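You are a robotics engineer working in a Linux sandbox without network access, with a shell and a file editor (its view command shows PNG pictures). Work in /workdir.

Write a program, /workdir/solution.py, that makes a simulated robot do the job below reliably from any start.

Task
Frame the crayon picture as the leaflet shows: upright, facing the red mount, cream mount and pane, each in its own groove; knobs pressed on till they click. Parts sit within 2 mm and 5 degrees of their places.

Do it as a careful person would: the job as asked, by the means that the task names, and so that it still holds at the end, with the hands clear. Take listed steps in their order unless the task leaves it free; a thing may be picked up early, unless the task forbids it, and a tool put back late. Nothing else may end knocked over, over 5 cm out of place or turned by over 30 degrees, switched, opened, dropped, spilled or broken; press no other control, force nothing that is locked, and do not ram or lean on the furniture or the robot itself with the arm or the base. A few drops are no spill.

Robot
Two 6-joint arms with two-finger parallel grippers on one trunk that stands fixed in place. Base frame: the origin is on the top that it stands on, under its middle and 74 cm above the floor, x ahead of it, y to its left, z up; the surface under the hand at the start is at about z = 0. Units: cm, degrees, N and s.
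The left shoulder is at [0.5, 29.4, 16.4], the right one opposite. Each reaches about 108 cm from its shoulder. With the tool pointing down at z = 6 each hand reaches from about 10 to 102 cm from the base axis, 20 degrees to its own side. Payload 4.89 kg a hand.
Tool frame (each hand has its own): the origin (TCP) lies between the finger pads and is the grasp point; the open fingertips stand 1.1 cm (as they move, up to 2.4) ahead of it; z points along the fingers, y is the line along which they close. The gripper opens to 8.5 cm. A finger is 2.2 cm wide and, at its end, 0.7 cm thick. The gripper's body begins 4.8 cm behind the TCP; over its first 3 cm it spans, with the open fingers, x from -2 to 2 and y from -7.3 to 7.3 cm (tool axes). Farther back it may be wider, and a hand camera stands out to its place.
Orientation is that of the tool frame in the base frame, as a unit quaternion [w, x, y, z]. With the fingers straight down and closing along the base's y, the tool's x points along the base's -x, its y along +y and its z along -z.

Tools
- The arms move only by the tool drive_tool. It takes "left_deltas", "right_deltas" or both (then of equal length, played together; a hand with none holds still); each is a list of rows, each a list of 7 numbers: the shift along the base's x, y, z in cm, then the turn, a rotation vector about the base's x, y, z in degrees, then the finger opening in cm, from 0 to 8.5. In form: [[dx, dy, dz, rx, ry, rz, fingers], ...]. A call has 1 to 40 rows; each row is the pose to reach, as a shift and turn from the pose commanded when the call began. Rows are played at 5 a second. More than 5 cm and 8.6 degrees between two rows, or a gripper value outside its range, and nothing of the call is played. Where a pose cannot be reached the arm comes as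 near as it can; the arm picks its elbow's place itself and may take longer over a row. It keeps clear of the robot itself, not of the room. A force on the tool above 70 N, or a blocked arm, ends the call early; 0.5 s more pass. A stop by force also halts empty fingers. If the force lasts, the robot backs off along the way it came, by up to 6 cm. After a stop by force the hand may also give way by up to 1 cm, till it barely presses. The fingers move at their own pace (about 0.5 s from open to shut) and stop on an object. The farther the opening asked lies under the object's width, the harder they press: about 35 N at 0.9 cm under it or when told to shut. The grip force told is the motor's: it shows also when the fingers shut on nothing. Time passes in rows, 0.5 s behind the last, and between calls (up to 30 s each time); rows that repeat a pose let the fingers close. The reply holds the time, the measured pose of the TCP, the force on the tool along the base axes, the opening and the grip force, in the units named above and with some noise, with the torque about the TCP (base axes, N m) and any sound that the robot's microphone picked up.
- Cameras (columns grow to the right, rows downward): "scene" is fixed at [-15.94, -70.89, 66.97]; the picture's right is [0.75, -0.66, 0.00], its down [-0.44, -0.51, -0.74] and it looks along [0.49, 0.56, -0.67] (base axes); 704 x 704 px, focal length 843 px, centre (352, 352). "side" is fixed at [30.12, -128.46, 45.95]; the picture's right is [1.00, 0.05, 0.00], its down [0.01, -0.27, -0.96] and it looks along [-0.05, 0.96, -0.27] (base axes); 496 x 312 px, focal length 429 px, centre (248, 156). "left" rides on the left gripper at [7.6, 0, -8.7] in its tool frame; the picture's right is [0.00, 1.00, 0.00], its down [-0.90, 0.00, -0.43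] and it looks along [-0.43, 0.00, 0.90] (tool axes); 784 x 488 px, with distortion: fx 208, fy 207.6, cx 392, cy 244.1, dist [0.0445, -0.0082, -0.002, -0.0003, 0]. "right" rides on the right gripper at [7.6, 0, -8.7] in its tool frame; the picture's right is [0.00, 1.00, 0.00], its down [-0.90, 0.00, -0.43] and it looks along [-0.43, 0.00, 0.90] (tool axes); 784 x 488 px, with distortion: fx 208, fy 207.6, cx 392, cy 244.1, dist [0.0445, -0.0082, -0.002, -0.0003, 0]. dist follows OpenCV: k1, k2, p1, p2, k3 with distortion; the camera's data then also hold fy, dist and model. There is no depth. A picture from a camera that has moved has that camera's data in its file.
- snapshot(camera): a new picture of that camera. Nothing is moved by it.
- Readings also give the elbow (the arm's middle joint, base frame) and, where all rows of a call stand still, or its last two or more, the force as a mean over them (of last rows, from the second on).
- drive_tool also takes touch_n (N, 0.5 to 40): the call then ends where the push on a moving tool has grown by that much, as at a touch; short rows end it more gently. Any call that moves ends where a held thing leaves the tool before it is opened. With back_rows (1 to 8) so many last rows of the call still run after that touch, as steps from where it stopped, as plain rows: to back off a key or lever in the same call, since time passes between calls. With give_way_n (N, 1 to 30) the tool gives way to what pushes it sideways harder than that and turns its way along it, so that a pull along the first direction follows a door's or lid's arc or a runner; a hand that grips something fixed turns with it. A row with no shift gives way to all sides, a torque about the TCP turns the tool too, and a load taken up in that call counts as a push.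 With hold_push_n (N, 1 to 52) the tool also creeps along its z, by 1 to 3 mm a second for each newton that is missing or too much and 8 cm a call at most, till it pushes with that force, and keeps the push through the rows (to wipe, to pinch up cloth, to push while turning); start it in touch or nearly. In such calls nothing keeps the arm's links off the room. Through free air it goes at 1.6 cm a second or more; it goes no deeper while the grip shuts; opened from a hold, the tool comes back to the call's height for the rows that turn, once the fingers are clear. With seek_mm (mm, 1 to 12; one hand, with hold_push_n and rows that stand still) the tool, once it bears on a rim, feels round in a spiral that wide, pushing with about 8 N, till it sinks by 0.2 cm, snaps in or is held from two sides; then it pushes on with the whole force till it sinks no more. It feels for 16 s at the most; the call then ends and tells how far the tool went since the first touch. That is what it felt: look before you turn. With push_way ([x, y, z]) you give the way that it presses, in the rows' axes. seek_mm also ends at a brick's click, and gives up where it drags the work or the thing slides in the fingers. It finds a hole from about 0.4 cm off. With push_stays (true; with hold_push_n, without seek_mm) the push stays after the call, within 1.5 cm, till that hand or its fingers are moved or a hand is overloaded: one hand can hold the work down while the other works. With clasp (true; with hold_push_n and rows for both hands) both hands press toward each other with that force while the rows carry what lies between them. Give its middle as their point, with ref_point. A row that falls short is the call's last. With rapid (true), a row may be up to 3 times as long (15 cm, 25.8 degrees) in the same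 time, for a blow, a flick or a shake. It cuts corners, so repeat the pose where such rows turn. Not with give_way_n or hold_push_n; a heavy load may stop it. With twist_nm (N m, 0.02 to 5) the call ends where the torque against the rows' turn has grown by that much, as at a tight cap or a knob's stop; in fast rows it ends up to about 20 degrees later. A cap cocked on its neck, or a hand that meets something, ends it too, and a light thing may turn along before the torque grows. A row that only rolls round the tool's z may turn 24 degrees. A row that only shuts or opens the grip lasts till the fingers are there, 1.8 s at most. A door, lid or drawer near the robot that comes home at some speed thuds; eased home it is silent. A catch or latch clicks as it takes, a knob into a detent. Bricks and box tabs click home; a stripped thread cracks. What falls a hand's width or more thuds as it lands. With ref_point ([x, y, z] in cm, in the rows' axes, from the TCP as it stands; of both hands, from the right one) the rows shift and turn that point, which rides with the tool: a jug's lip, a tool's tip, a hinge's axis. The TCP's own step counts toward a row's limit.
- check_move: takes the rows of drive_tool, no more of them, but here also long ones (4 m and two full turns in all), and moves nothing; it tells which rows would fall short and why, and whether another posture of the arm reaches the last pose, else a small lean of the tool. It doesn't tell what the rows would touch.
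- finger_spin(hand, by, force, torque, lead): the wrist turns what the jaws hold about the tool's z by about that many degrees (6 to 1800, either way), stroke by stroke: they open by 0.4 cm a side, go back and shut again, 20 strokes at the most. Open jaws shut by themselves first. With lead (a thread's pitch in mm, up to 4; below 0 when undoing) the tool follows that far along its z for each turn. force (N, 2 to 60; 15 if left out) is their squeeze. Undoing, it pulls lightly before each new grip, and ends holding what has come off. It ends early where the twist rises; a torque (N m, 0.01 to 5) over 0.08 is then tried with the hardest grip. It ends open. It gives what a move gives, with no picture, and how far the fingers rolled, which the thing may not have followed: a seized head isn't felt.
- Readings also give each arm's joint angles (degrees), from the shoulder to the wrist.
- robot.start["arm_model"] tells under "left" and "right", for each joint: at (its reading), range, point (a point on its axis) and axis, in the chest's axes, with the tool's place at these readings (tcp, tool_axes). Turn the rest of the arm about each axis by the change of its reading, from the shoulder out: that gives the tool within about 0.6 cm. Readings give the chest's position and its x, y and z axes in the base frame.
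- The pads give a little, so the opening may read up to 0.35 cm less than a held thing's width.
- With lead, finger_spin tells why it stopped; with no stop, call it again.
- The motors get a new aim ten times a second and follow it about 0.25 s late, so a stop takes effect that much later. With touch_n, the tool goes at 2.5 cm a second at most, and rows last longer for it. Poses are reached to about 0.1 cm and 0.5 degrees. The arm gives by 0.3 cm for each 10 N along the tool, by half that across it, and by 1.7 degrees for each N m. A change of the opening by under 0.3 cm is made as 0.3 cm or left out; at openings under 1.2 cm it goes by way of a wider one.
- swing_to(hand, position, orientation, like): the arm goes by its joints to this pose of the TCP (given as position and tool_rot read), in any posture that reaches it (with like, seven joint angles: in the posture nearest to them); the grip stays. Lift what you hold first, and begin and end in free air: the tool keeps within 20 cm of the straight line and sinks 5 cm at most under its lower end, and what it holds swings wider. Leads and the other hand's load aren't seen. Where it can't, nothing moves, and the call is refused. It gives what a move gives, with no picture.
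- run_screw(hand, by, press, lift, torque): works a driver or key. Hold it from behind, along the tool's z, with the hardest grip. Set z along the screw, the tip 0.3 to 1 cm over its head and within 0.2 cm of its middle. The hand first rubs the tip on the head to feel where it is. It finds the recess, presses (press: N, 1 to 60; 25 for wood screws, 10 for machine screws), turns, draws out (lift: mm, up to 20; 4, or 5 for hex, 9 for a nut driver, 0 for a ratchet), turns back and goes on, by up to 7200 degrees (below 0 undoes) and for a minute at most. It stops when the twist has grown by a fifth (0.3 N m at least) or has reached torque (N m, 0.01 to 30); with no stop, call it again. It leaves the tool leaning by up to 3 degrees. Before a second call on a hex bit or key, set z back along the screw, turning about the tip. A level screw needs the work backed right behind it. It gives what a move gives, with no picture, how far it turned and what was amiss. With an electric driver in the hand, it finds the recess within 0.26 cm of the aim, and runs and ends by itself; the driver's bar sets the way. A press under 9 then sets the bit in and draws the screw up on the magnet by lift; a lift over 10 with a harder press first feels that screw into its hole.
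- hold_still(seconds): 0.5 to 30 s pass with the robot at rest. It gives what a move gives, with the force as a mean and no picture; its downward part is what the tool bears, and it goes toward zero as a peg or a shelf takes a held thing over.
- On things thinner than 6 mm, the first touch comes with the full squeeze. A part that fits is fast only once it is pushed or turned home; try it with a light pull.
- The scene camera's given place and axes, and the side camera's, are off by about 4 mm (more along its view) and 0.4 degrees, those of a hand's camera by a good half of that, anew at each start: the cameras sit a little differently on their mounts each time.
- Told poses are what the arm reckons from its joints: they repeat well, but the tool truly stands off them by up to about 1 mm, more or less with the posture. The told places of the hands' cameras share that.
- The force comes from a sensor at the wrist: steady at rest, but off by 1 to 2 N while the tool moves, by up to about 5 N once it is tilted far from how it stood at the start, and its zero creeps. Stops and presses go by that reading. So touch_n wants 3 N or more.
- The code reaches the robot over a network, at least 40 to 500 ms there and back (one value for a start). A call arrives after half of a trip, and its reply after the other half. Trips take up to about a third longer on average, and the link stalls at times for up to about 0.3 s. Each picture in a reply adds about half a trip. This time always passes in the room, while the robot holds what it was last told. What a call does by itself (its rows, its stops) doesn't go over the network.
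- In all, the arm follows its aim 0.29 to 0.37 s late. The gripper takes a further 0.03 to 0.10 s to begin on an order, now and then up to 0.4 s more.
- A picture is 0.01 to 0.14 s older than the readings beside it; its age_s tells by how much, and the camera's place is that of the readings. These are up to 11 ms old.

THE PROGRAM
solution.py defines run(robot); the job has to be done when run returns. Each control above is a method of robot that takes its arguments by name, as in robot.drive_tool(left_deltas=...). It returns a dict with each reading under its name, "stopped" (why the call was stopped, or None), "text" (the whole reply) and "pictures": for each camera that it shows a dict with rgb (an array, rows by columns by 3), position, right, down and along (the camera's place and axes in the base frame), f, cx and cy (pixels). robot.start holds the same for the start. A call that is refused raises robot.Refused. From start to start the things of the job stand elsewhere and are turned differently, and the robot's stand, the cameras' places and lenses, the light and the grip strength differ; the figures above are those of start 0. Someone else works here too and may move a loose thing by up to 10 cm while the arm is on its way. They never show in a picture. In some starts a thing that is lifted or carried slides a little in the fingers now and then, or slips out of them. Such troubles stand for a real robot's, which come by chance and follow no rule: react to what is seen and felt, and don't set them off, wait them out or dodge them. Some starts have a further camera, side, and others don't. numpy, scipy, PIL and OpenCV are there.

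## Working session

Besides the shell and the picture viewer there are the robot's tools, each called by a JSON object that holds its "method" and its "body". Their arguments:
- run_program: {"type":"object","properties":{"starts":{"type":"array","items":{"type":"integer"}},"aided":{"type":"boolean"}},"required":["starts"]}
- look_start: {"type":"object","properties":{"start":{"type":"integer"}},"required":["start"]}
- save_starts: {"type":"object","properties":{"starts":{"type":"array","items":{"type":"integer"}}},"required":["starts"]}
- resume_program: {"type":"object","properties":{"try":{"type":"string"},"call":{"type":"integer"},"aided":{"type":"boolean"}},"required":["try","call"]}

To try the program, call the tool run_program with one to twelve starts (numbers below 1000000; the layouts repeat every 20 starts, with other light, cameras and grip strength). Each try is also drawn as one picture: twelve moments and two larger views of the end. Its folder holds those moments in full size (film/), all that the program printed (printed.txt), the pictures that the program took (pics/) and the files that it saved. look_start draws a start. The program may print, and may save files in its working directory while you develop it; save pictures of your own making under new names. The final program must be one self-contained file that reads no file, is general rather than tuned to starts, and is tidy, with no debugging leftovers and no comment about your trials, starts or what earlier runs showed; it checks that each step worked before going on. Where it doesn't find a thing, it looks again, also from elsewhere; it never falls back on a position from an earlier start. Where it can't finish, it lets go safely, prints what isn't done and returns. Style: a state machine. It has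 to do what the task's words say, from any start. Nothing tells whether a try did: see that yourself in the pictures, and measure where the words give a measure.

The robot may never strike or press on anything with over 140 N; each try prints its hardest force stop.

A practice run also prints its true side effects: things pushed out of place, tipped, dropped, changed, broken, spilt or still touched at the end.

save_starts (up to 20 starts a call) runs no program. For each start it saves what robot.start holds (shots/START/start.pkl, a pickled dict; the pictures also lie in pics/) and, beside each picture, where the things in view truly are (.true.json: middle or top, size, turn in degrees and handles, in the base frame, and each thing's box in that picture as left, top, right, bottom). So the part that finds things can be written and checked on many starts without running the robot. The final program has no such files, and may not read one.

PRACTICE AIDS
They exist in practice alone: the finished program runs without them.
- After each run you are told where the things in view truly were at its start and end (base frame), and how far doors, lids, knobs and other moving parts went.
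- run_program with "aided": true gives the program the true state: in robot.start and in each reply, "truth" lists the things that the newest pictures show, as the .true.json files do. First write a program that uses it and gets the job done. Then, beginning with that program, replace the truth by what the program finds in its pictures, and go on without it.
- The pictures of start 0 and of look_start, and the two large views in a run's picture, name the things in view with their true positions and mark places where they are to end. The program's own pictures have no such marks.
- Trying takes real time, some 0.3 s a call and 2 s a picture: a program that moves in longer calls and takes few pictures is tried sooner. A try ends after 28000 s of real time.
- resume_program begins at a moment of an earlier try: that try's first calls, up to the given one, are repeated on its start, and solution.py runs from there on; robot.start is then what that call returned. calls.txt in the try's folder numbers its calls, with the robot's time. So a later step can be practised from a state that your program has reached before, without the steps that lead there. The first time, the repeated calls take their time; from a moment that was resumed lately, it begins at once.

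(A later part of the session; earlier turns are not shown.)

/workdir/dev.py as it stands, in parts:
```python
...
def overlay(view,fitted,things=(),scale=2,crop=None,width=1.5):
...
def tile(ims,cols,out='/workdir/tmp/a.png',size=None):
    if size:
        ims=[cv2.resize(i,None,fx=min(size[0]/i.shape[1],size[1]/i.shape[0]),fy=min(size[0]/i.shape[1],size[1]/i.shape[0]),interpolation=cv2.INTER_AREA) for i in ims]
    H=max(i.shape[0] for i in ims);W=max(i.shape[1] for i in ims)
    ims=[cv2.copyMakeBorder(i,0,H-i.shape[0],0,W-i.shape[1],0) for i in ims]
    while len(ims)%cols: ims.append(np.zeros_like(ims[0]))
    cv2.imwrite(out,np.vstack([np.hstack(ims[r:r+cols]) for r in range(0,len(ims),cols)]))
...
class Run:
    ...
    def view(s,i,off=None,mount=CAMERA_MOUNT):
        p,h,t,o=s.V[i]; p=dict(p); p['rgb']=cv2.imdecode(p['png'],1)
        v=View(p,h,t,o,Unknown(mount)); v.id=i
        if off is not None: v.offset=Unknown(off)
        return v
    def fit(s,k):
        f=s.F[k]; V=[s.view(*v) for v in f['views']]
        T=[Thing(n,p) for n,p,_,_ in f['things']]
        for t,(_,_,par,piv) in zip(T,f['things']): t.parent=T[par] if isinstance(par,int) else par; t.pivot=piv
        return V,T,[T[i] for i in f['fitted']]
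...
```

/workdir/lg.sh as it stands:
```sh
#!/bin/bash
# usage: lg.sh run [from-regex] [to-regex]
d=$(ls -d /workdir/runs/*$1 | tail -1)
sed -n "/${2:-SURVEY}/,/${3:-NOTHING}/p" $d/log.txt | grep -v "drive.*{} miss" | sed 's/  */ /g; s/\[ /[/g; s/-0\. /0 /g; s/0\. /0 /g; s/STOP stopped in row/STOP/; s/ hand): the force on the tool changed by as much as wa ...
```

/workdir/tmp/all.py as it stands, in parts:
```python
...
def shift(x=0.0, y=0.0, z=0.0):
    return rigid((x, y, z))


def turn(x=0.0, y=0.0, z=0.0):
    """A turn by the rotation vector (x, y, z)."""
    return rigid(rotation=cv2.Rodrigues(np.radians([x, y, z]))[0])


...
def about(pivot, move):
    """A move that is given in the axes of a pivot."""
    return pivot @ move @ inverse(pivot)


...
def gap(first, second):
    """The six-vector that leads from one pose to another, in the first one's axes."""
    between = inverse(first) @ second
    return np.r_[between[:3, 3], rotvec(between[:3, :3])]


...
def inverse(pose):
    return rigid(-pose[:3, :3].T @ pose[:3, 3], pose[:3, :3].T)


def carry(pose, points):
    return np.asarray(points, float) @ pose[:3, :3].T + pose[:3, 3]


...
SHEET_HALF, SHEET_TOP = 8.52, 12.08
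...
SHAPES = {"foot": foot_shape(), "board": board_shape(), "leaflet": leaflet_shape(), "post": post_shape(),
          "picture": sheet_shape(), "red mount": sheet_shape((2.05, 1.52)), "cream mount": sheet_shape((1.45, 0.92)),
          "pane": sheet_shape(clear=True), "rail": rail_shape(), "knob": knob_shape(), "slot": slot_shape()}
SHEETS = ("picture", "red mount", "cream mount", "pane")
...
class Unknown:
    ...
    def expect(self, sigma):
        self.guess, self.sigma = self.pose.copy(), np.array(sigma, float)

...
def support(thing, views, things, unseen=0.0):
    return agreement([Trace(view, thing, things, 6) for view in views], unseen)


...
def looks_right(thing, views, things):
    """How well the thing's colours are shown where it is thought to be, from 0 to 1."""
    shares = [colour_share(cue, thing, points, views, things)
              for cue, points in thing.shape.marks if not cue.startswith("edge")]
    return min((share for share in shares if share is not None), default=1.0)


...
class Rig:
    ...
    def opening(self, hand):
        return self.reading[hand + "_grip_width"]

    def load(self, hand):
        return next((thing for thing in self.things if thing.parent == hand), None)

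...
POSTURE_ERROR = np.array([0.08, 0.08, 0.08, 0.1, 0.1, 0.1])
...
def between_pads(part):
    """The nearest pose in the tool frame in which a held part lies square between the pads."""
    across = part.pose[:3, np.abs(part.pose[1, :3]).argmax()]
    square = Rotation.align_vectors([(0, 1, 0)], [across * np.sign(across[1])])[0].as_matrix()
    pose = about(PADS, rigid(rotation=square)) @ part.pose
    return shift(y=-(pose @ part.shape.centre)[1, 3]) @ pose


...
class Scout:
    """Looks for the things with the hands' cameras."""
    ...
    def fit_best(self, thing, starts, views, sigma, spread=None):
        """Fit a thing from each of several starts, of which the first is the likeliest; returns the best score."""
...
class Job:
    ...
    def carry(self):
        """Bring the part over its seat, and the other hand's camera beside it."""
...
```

View /workdir/runs/039_start303/film.png

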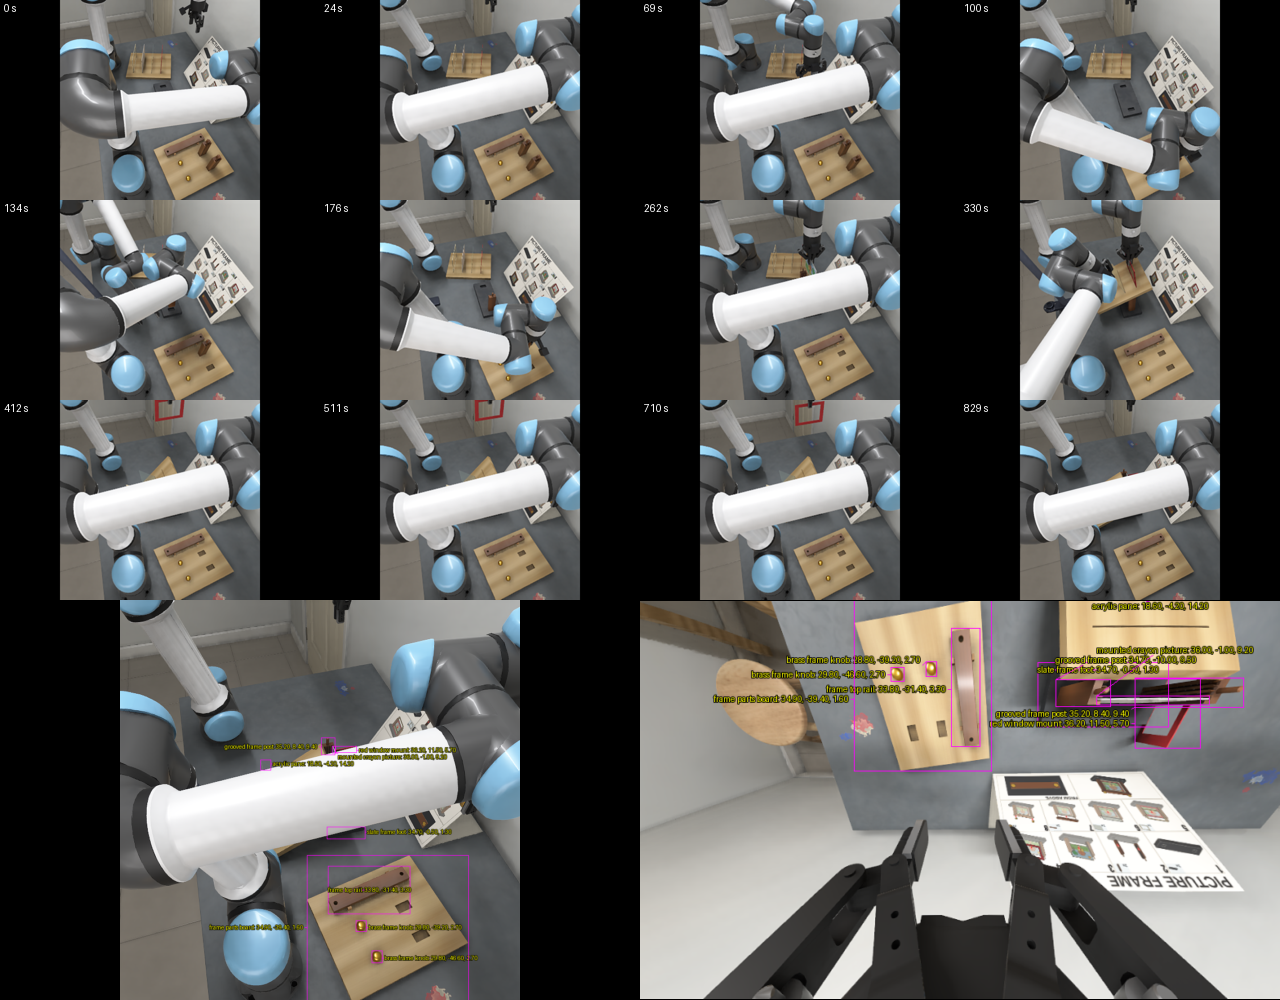

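```bash
cd /workdir && W=200 ./lg.sh 039_start304 "== APPROACH cream" "TROUBLE the cream mount is not where" | head -75
```

```text
 392.0 == APPROACH cream mount left call 143 cpu 37
 407.5 fit#155 board [43] 0.90 moved [0.01 -0.01 0 0 0 0.07]
 407.5 fit#158 cream mount [43] 0.83 moved [-0.01 -0.04 0 -0.3 0 -0.23]
 414.2 drive left {'touch_n': 5} miss [-0.03 0.03 0.08 0.32 -0.13 -0.06] F [-0.2 -1. 0.9] open 2.59 
 416.4 == GRASP cream mount left call 151 cpu 37
 423.5 drive left {'touch_n': 15} rel [28.9 9. -0.01 2.8 0.36 15.33] F [-0.1 -0.7 0 ] open 0.17 
 425.9 == CARRY cream mount left call 155 cpu 37
 430.9 fit#162 foot [45] 0.83 moved [-0.06 -0.02 0 0 0 0.1 ]
 430.9 fit#165 board [45] 0.91 moved [-0.02 -0.05 0 0 0 0.01]
 436.4 == ALIGN cream mount left call 158 cpu 39
 436.4 fit#168 foot [46, 47] 0.80 moved [-0.1 0.03 0.02 0 0 0.03]
 436.4 fit#171 cream mount [46, 47] 0.49 moved [-0.13 0.03 -0.05 0.55 -1.45 -0.42]
 436.4 fit#174 cream mount [46, 47] 0.42 moved [-0.19 -0.01 0.03 0.04 -1.74 -0.02]
 436.4 fit#177 cream mount [46, 47] 0.50 moved [-0.03 0.01 0 0.26 -0.02 -0.27]
 436.4 fit#180 cream mount [46, 47] 0.55 moved [-0.21 0 0.1 0.11 -0.23 -0.12]
 436.4 fit#183 cream mount [46, 47] 0.45 moved [-0.06 -0.02 -0.04 -0.22 -1.3 0.31]
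 436.4 fit#186 cream mount [46, 47] 0.54 moved [0 -0.01 0.08 0.36 0.09 -0.19]
 436.4 joint#187 [46, 47] foot 0.77 [0.1 0.01 -0.06 0 0.01 -0.05] | cream mount 0.54 [-0.01 0.01 -0.15 -0.34 0 0.17] | post 0.79 [0 0.02 0 -0.04 0 0.12] | post 0.73 [-0.01 0.01 0 -0.02 -0.02 0.09] off
 444.9 drive left {'touch_n': 6} rel [-0.11 -0.04 16.97 -0.23 0.12 -0.21] F [-0.1 -0.5 -0.1] open 0.17 
 444.9 fit#190 foot [48, 49] 0.78 moved [-0.04 0 -0.02 0 0 -0.01]
 444.9 fit#193 cream mount [48, 49] 0.54 moved [0.02 0 0.08 0.23 0 -0.37]
 444.9 fit#196 cream mount [48, 49] 0.50 moved [0.01 0 -0.03 0.51 0.27 -0.66]
 444.9 fit#199 cream mount [48, 49] 0.54 moved [0.01 -0.01 0.03 0.33 0.04 -0.1 ]
 444.9 fit#202 cream mount [48, 49] 0.55 moved [0 0 0.01 -0.1 0.02 0.02]
 444.9 fit#205 cream mount [48, 49] 0.46 moved [-0.1 -0.02 -0.08 -0.19 0.11 0.04]
 444.9 fit#208 cream mount [48, 49] 0.54 moved [0 0 0.01 0.1 -0.02 0.01]
 444.9 joint#209 [48, 49] foot 0.77 [0.03 0 -0.03 0 0 0.04] | cream mount 0.51 [-0.02 0.02 -0.21 -0.49 0.01 0.09] | post 0.75 [-0.01 0.02 0 -0.03 0 0.09] | post 0.74 [-0.01 0 0 -0.01 -0.03 0.08] off [
 458.1 drive left {'touch_n': 3} rel [0.03 0.02 12.71 -0.07 -0.16 -0.01] F [-0.2 -0.8 0.1] open 0.17 
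 458.1 == INSERT cream mount left call 165 cpu 49
 462.5 drive left {'touch_n': 4} rel [0.01 -0.02 11.6 -0.11 -0.16 0.14] F [0 -1.2 1.1] open 0.17 
 464.2 drive left {'touch_n': 4} rel [0.08 -0.03 11.32 -0.24 -0.5 0.02] F [-0.5 -0.7 2.7] open 0.17 STOP 3 (left) touch
 464.2 !! TROUBLE the cream mount did not go in
 464.2 == RECOVER cream mount left call 167 cpu 49
 466.1 drive left {} rel [0.12 0 11.33 -0.16 -0.42 0.04] F [0 -0.6 0.2] open 0.17 
 468.9 drive left {'touch_n': 20} rel [0.1 0 12.82 -0.16 -0.42 0.04] F [-0.7 -1.3 -0.2] open 0.17 
 471.7 drive left {'touch_n': 15} rel [0.12 0.01 14.78 -0.16 -0.42 0.04] F [-1.3 -1.4 0.3] open 0.17 
 474.0 == EXAMINE cream mount left call 171 cpu 49
 511.9 fit#212 cream mount [50, 51, 52] 0.45 moved [0.59 -0.01 -0.36 0.08 0.1 -0.33]
 511.9 fit#215 cream mount [50, 51, 52] 0.31 moved [-0.13 0 0.05 -0.16 0.26 -0.16]
 511.9 fit#218 cream mount [50, 51, 52] 0.44 moved [0 0 -0.02 0.04 0.03 0.01]
 511.9 fit#221 cream mount [50, 51, 52] 0.45 moved [0 0 0.01 0 -0.02 0.01]
 511.9 fit#224 cream mount [50, 51, 52] 0.46 moved [-0.18 -0.02 -0.08 0.5 -1.7 -0.33]
 511.9 fit#227 cream mount [50, 51, 52] 0.47 moved [0.38 -0.01 0.38 -0.15 3.33 0.04]
 511.9 fit#230 cream mount [50, 51, 52] 0.43 moved [-0.06 -0.01 -0.1 0.75 -3.75 -0.7 ]
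 511.9 fit#233 cream mount [50, 51, 52] 0.45 moved [-0.01 0 0 -0.01 -0.01 -0.01]
 511.9 == CARRY cream mount left call 181 cpu 59
 538.6 fit#236 foot [53] 0.80 moved [0.04 -0.02 0 0 0 0.08]
 538.6 fit#239 board [53] 0.90 moved [-0.03 -0.05 0 0 0 0.02]
 544.3 == ALIGN cream mount left call 187 cpu 61
 544.3 fit#242 foot [54, 55] 0.80 moved [-0.05 0.02 0.05 0 -0.01 0.01]
 544.3 fit#245 cream mount [54, 55] 0.43 moved [-0.16 0.01 0.07 0.55 -0.18 -0.15]
 544.3 fit#248 cream mount [54, 55] 0.40 moved [-0.07 0.02 0 -0.14 -0.24 -0.4 ]
 544.3 fit#251 cream mount [54, 55] 0.41 moved [-0.09 0 0.14 0.3 -0.13 -0.15]
 544.3 fit#254 cream mount [54, 55] 0.40 moved [-0.02 0.01 0.12 -0.06 -0.08 -0.03]
 544.3 fit#257 cream mount [54, 55] 0.50 moved [-0.22 0 -0.23 0.13 -0.54 -0.23]
 544.3 fit#260 cream mount [54, 55] 0.51 moved [-0.1 -0.01 -0.02 -0.05 -0.01 -0.03]
 544.3 joint#261 [54, 55] foot 0.78 [0.06 0 -0.05 0.01 0.01 0.02] | cream mount 0.52 [0.03 0 -0.1 0.07 0.14 0.02] | post 0.81 [-0.01 0 0 0.03 0.01 -0.02] | post 0.75 [-0.01 0 0 -0.01 -0.02 0.04] off [
 553.2 drive left {'touch_n': 6} rel [-0.05 -0.04 17.03 0.09 0.15 0.21] F [-1.2 -0.9 0.1] open 0.17 
 553.2 fit#264 foot [56, 57] 0.79 moved [-0.03 0 0 0 0 -0.05]
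 553.2 fit#267 cream mount [56, 57] 0.51 moved [0.01 -0.01 0.02 0.32 0.05 0.12]
 553.2 fit#270 cream mount [56, 57] 0.52 moved [-0.01 0 0.02 0.09 -0.06 -0.16]
 553.2 fit#273 cream mount [56, 57] 0.51 moved [0.02 -0.02 0.04 0.08 -0.06 0.11]
 553.2 fit#276 cream mount [56, 57] 0.53 moved [-0.01 -0.01 0.01 0.06 0.05 0 ]
 553.2 fit#279 cream mount [56, 57] 0.48 moved [-0.07 0 -0.04 0.18 0.16 -0.17]
 553.2 fit#282 cream mount [56, 57] 0.52 moved [-0.01 -0.01 0.04 0.4 -0.12 0.05]
 553.2 fit#285 cream mount [56, 57] 0.53 moved [0 -0.01 0.01 0.09 0.02 -0.02]
 553.2 joint#286 [56, 57] foot 0.78 [0.02 0 -0.01 0 0 0.01] | cream mount 0.53 [-0.03 0 -0.08 -0.09 0 0.05] | post 0.81 [-0.01 0 0 0 0 -0.03] | post 0.76 [-0.01 0 0 0 -0.01 0.07] off [0.05 -0.05 -0.05
 562.1 drive left {'touch_n': 6} rel [0.05 -0.03 16.97 -0.14 -0.21 -0.11] F [-0.9 -0.3 -0.2] open 0.17 
 562.1 fit#289 foot [58, 59] 0.79 moved [-0.09 -0.04 0.06 0 -0.01 -0.02]
 562.1 fit#292 cream mount [58, 59] 0.54 moved [0.01 -0.02 0.09 0.29 0.07 -0.26]
 562.1 fit#295 cream mount [58, 59] 0.36 moved [-0.05 -0.01 -0.18 0.2 0.26 -0.28]
 562.1 fit#298 cream mount [58, 59] 0.54 moved [-0.06 0 0.04 0.08 -0.07 -0.01]
 562.1 fit#301 cream mount [58, 59] 0.54 moved [-0.03 0 0 -0.01 -0.03 0 ]
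 562.1 fit#304 cream mount [58, 59] 0.50 moved [-0.2 0.02 -0.32 0.13 0.47 -0.29]
 562.1 fit#307 cream mount [58, 59] 0.54 moved [-0.03 0 -0.04 -0.07 -0.12 0 ]
```

```bash
cd /workdir && grep -B3 "TROUBLE" runs/039_start305/log.txt | sed 's/  */ /g' | cut -c1-150 | head -40; W=150 ./lg.sh 039_start301 "== INSPECT"
```

```text
 228.8 plan left picture grasp [ 0. -0. 11.29 0. 0. 180. ] open 2.6 direct True
 228.8 == APPROACH picture left call 92 cpu 29
 238.9 fit#83 board [28] 0.03 moved [-0.02 0.1 0. 0. 0. -0.02]
 238.9 !! TROUBLE the board is not where it was
--
 420.1 plan left red mount grasp [ 0. -0. 11.29 0. 0. 180. ] open 2.6 direct True
 420.1 == APPROACH red mount left call 154 cpu 71
 431.6 fit#207 board [49] 0.31 moved [-0.08 -0.01 0. 0. 0. -0.04]
 431.6 !! TROUBLE the board is not where it was
--
 695.9 plan left pane grasp [ 0. -0. 11.29 0. 0. 180. ] open 2.6 direct True
 695.9 == APPROACH pane left call 250 cpu 122
 706.7 fit#355 board [79] 0.22 moved [-0.03 0.02 0. 0. 0. 0. ]
 706.7 !! TROUBLE the board is not where it was
--
 917.0 fit#489 board [102] 0.91 moved [-0.08 -0.04 0. 0. 0. 0. ]
 922.2 == ALIGN rail right call 332 cpu 163
 922.2 fit#492 foot [103, 104] 0.25 moved [ 0.01 0.02 -0.01 -0. -0. 0.02]
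 922.2 !! TROUBLE the foot is not where it was
--
 999.3 fit#561 board [112] 0.87 moved [-0.05 0.02 0. 0. 0. -0.04]
1006.6 == ALIGN rail right call 360 cpu 185
1006.6 fit#564 foot [113, 114] 0.33 moved [ 0.02 -0.06 -0.01 -0. -0. 0.07]
1006.6 !! TROUBLE the foot is not where it was
--
1097.2 fit#633 board [122] 0.91 moved [-0.06 -0.04 0. 0. 0. 0.01]
1101.9 == ALIGN rail right call 389 cpu 205
1101.9 fit#636 foot [123, 124] 0.39 moved [ 0.01 -0.07 -0.01 -0. -0. 0.01]
1101.9 !! TROUBLE the foot is not where it was
--
1162.9 == CARRY rail right call 414 cpu 220
1188.3 == ALIGN rail right call 418 cpu 222
1188.3 fit#711 foot [133, 134] 0.21 moved [-0.09 -0.06 -0.01 -0. -0. -0.01]
1188.3 !! TROUBLE the foot is not where it was
 734.1 == INSPECT right call 305 cpu 56
 762.4 fit#311 foot [78, 79, 80] 0.81 moved [-0.04 0.05 -0.02 0 -0.01 0.03]
 762.4 fit#313 post [78, 79, 80] 0.76 moved [0.01 -0.02 0.04 -0.09 0.06 0.41]
 762.4 misfit post [-0.02 -0.02 0.04 0.08 -0.01 0.27]
 762.4 fit#315 post [78, 79, 80] 0.80 moved [-0.06 -0.01 0 -0.01 -0.05 -0.28]
 762.4 misfit post [-0.02 0.04 0.01 -0.22 -0.1 0.09]
 762.4 fit#317 picture [78, 79, 80] 0.92 moved [0 0 0 -0.01 0.01 -0.09]
 762.4 misfit picture [0 -0.06 0.01 0.33 0.03 0.21]
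 762.4 fit#319 red mount [78, 79, 80] 0.28 moved [0.05 0.02 -0.01 0.02 -0.01 -0.46]
 762.4 fit#321 cream mount [78, 79, 80] 0.76 moved [0.06 -0.02 0.01 0.18 -0.01 -0.19]
 762.4 misfit cream mount [0.05 -0.05 -0.02 -0.21 -0.01 -0.17]
 762.4 fit#323 pane [78, 79, 80] 0.89 moved [0 -0.01 0.01 -0.02 -0.01 -0.1 ]
 762.4 misfit pane [-0.03 0 0 -0.11 -0.02 0.13]
 762.4 fit#325 rail [78, 79, 80] 0.78 moved [-0.02 0 0.01 -0.17 0.12 -0.08]
 762.4 misfit rail [0.04 0.04 -0.06 0 -0.05 0.18]
 762.4 fit#327 knob [78, 79, 80] 0.73 moved [-0.04 -0.01 0.03 0 0 0 ]
 762.4 misfit knob [-0.01 -0.02 0.02 0 -0.01 0 ]
 762.4 fit#329 knob [78, 79, 80] 0.83 moved [-0.03 0.01 0.05 0 0 0 ]
 762.4 misfit knob [0 0 0.01 0 0 0 ]
 762.4 == RETIRE right call 314 cpu 59
```

```bash
cd /workdir && cat > tmp/v.py <<'EOF'
from dev import *
ims=[]
R=Run('039_start305')
for k in (83,492):
    V,T,F=R.fit(k); ims+=[overlay(v,F,T,1,None) for v in V]; print(k,support(F[0],V,T),looks_right(F[0],V,T),[looks_right(F[0],[v],T) for v in V])
R=Run('039_start304')
for k in (186,):
    V,T,F=R.fit(k); ims+=[overlay(v,F,T,3,'auto') for v in V]
V,T,F=R.fit(233); ims+=[overlay(v,F,T,3,'auto') for v in V[1:2]]
tile(ims,2,size=(780,490))
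EOF
./py tmp/v.py
```

```text
83 0.9041309584996203 0.01874546892940998 [0.01874546892940998]
492 0.788407017445681 0.16100545227527618 [1.0, 0.16100545227527618]
```

View /workdir/tmp/a.png

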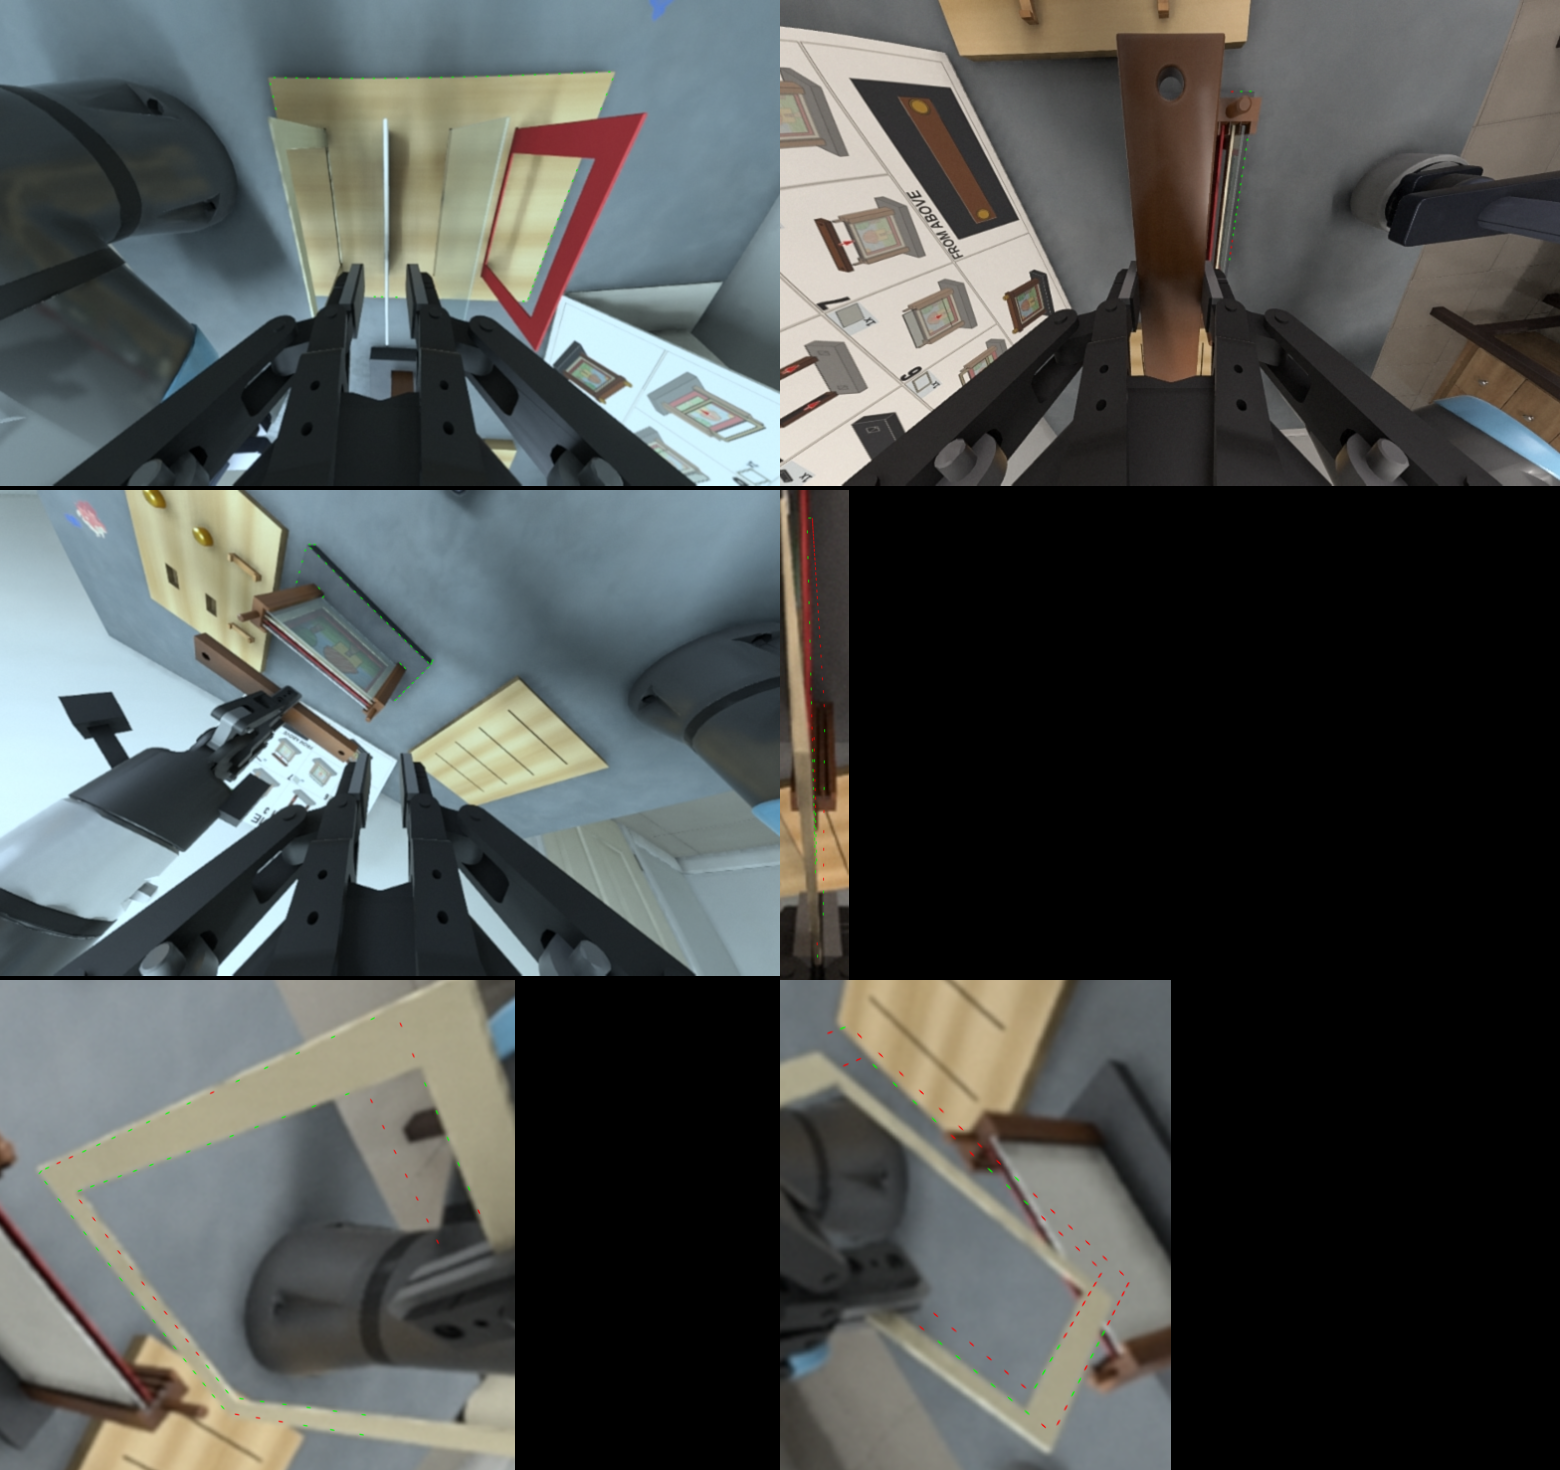

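```bash
cd /workdir && cat > tmp/v.py <<'EOF'
from dev import *
ims=[]
R=Run('039_start304')
for k in (186,208,233,260):
    V,T,F=R.fit(k); p=F[0]
    for v in V[1:]: v.offset.expect(2*POSTURE_ERROR)
    sc=Scout(type('R',(),{'things':T})()); p0=p.pose.copy()
    starts=[p0@about(p.pivot,turn(x=a)@shift(z=z)) for a in range(-15,16,3) for z in (-1,0,1)]
    s=sc.fit_best(p,starts,V,(0.25,0.1,0.3,2,1.2,2),(0.5,0,0.5,2,2,3))
    print(k,'%.2f'%s,gap(p0@p.pivot,p.pose@p.pivot),'square',gap(between_pads(p)@p.pivot,p.pose@p.pivot),V[0].openings, 'top edge in tool',carry(p.pose,(0,0,SHEET_TOP)))
    if k in(186,233): ims+=[overlay(v,F,T,3,'auto') for v in V[:2]]
V,T,F=R.fit(158); ims+=[overlay(v,F,T,2,None) for v in V]; ims.append(overlay(R.view(44),[],[],2,None))
tile(ims,2,size=(780,490))
EOF
./py tmp/v.py; awk '/^15[1-5] /{p=1} /^156 /{p=0} p' runs/039_start304/texts.txt | grep -E "^1|left_(position|ft|grip|grasp|wrist)"
```

```text
186 0.71 [-0.063 -0.133 -1.236  1.821  1.513 -2.479] square [-0.004 -0.065 -0.003  3.151  0.    -3.43 ] {'left': 0.17, 'right': 5.21} top edge in tool [-0.345  0.08  -0.74 ]
208 0.68 [-0.158 -0.083 -1.068  1.752  1.395 -1.935] square [-0.006 -0.011 -0.007  3.302  0.006 -3.17 ] {'left': 0.17, 'right': 5.21} top edge in tool [-0.412  0.065 -0.592]
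233 0.73 [-0.485 -0.013 -1.252  3.115  1.635 -2.923] square [-0.002 -0.019 -0.002  3.27   0.    -3.193] {'left': 0.17, 'right': 5.21} top edge in tool [-0.189  0.06  -0.641]
260 0.62 [ 0.428  0.118  0.171  1.742  1.661 -2.427] square [ 0.004  0.098  0.002  1.967 -0.006 -2.983] {'left': 0.17, 'right': 5.21} top edge in tool [-0.488  0.109 -0.742]
151 drive_tool {} time_s: 416.4
left_position: [23.5, 40.91, 11.86]
left_ft_force: [-0.5, -0.7, 0.3]
left_wrist_torque: [0.07, -0.06, -0.04]
left_grip_width: 2.59
left_grasp_force: 0.1
152 drive_tool {} time_s: 418.6
left_position: [23.49, 40.89, 11.91]
left_ft_force: [-0.5, -0.7, 0.2]
left_wrist_torque: [0.06, -0.05, -0.04]
left_grip_width: 1.19
left_grasp_force: 0.0
153 drive_tool {} time_s: 420.7
left_position: [23.47, 40.89, 11.91]
left_ft_force: [-1.4, -0.6, 0.2]
left_wrist_torque: [0.02, 0.07, -0.03]
left_grip_width: 0.17
left_grasp_force: 27.6
154 drive_tool {'touch_n': 15} time_s: 423.5
left_position: [23.45, 40.91, 13.92]
left_ft_force: [-0.1, -0.7, 0.0]
left_wrist_torque: [0.07, 0.02, -0.03]
left_grip_width: 0.17
left_grasp_force: 27.7
155 drive_tool {} time_s: 425.9
left_position: [23.44, 40.88, 16.87]
left_ft_force: [-0.4, -0.4, 0.2]
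left_wrist_torque: [0.01, -0.03, -0.05]
left_grip_width: 0.17
left_grasp_force: 27.4
```

View /workdir/tmp/a.png

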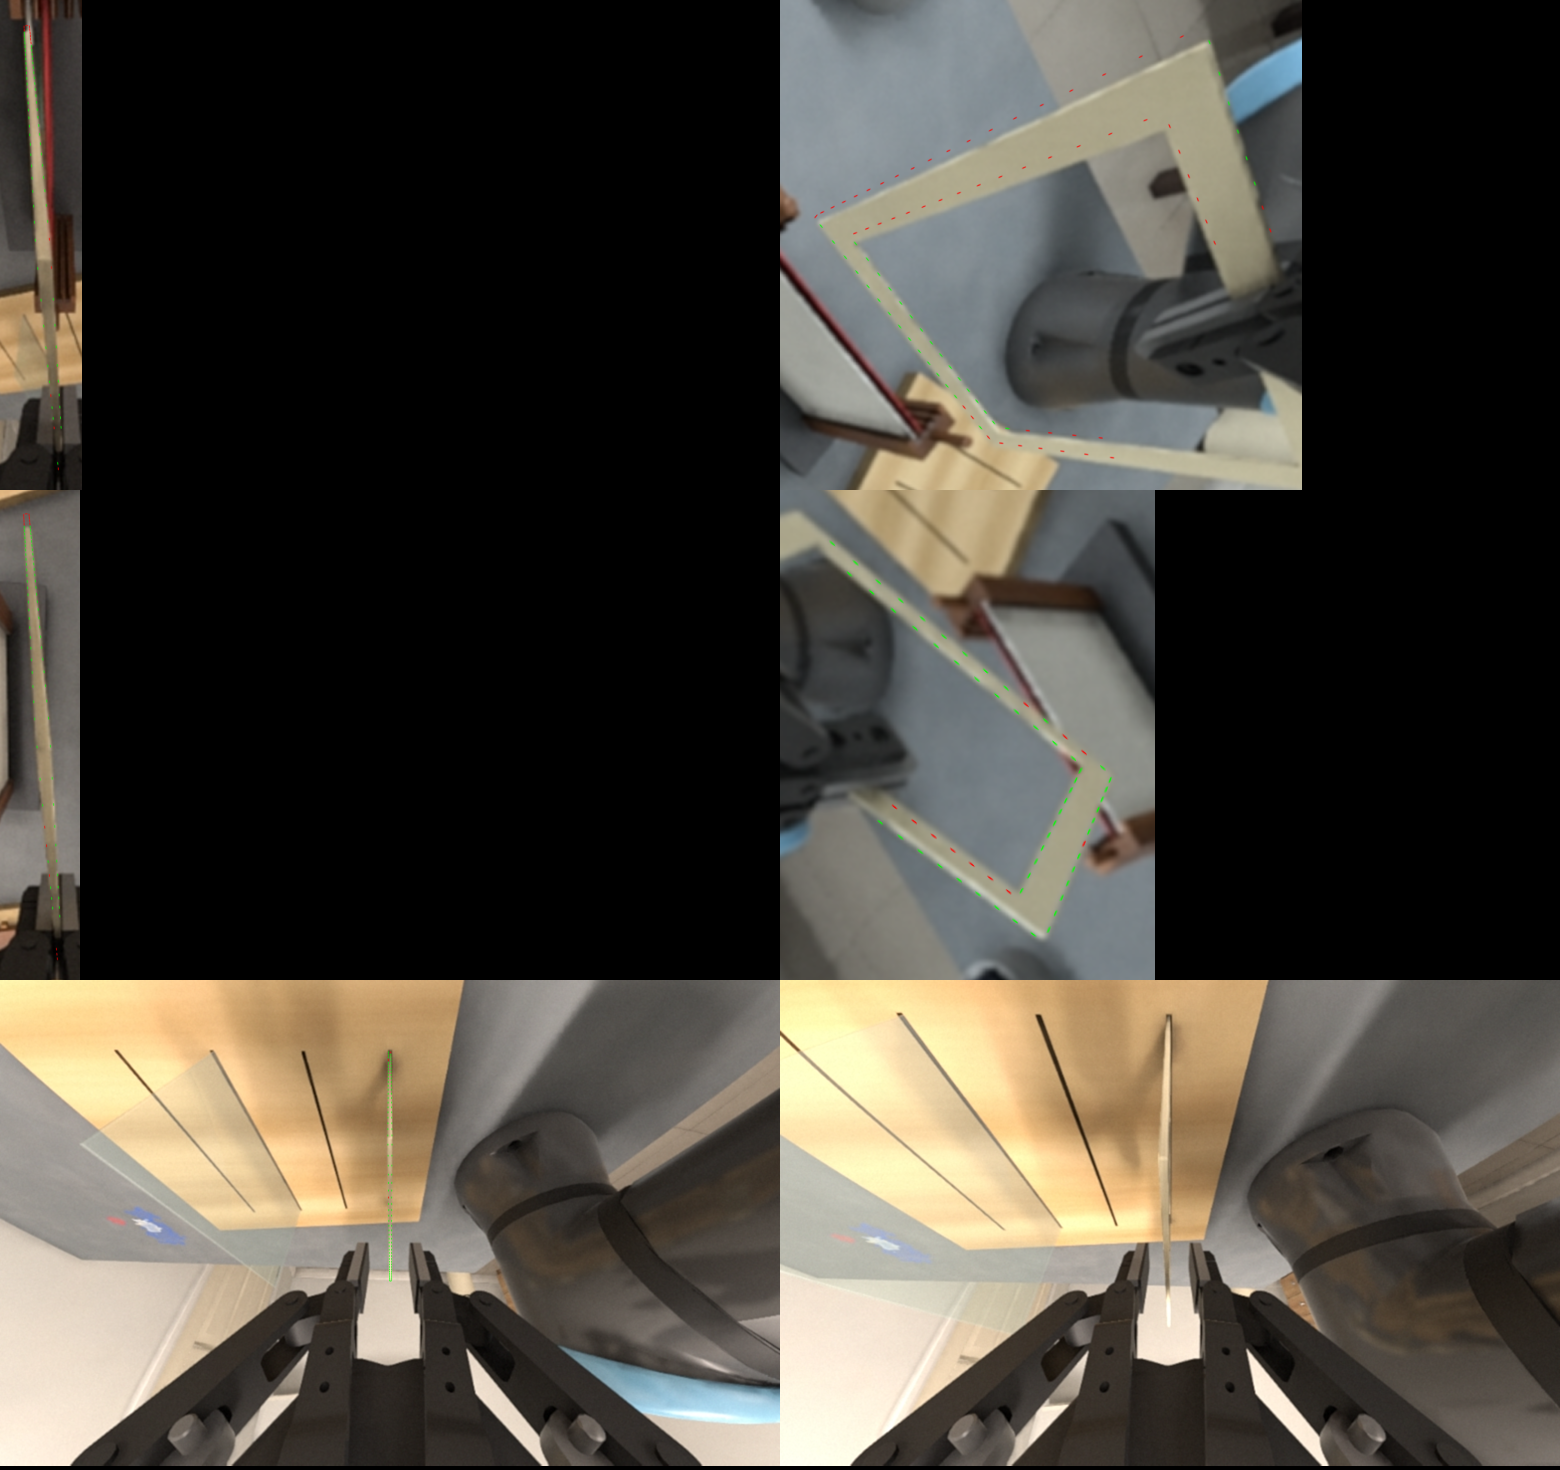

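```bash
cd /workdir && cat > tmp/skew.py <<'EOF'
from dev import *
import sys
for d in sorted(glob.glob('/workdir/runs/0[3-9]*')):
    if not os.path.exists(d+'/states.pkl') or os.path.basename(d)<sys.argv[1]: continue
    S=pickle.load(open(d+'/states.pkl','rb')); out=[]
    class U(pickle.Unpickler):
        def persistent_load(s,p): return globals()[p[1]] if p[0]=='c' else SHAPES[p[1]] if p[0]=='s' else None
    for n,st,data in S:
        if st=='insert':
            j=U(io.BytesIO(data)).load(); p=j.part
            if p.name in SHEETS:
                g=gap(between_pads(p)@p.pivot,p.pose@p.pivot); t=carry(inverse(p.pose),(0,0,2.4))
                out.append('%s %4.1f %4.1f d%.1f x%.0f o%.2f'%(p.name[:3],g[3],g[5],SHEET_TOP-t[2],t[0],j.rig.opening(j.hand)))
    if out: print(os.path.basename(d)[-3:],' | '.join(out)[:230])
EOF
./py tmp/skew.py 034
```

```text
132 pic  0.2 -0.3 d3.4 x-0 o0.20 | red -0.6 -0.3 d3.4 x-0 o0.17 | cre  0.5 -0.1 d2.6 x2 o0.17 | cre  1.1 -1.9 d2.6 x2 o0.17 | pan  0.1 -0.2 d3.3 x-0 o0.20
134 pic -0.5  0.2 d3.1 x1 o0.20 | red  0.5  0.1 d3.2 x0 o0.17 | cre  0.9 -1.9 d2.7 x-1 o0.17 | pan -0.4  0.2 d3.3 x-0 o0.20
134 cre  1.0 -1.8 d2.7 x-1 o0.17
132 cre  1.1 -1.9 d2.6 x2 o0.17
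200 pic -0.1 -0.1 d3.3 x0 o0.19 | red -0.1 -0.1 d3.4 x0 o0.16 | cre -0.3 -0.0 d3.4 x-0 o0.16 | pan -0.4 -0.1 d3.2 x-0 o0.19
201 pic  0.7 -0.1 d3.0 x1 o0.21
206 pic  0.1 -0.0 d3.1 x0 o0.20 | red -0.0 -0.1 d3.2 x-0 o0.16 | cre  0.3 -0.1 d3.0 x0 o0.16 | pan -0.0 -0.1 d3.2 x0 o0.20
300 pic -0.0 -0.0 d3.3 x-0 o0.20 | red  0.1 -0.2 d3.0 x-0 o0.17 | cre -0.2  0.0 d1.9 x0 o0.17 | pan -0.4 -0.3 d3.2 x-0 o0.20
301 pic  0.8 -0.0 d3.4 x0 o0.20 | red -0.4  0.1 d2.2 x0 o0.20 | cre -0.4  0.1 d3.2 x0 o0.17 | pan  0.1  0.1 d3.3 x0 o0.20
302 pic  0.8 -0.0 d3.2 x-0 o0.20 | red -0.3  0.0 d3.3 x0 o0.16 | cre  0.3 -0.2 d3.2 x3 o0.16 | pan  0.2  0.0 d3.2 x-0 o0.20
303 pic  0.1  0.0 d3.2 x0 o0.20
304 pic -0.6  0.0 d3.2 x0 o0.21 | red -0.6  0.0 d3.3 x0 o0.17 | cre  1.0 -1.2 d2.0 x1 o0.17 | cre  0.8 -0.5 d2.1 x1 o0.17
305 pic -0.3  0.3 d3.2 x-0 o0.20 | red  0.2  0.0 d3.4 x0 o0.16 | cre -0.3  0.1 d3.3 x0 o0.16 | pan -0.4  0.1 d3.6 x0 o0.20
306 pic -0.3 -0.0 d3.2 x-0 o0.20 | red -0.3 -0.2 d3.2 x0 o0.16 | cre -0.2 -0.1 d3.1 x1 o0.16 | pan -0.3 -0.1 d3.2 x-0 o0.20
307 pic -0.2 -0.1 d3.2 x-0 o0.21 | red -0.7 -0.1 d3.2 x0 o0.17 | cre -0.5 -0.3 d3.0 x-2 o0.17 | pan -0.9  0.0 d0.1 x-0 o0.21
```

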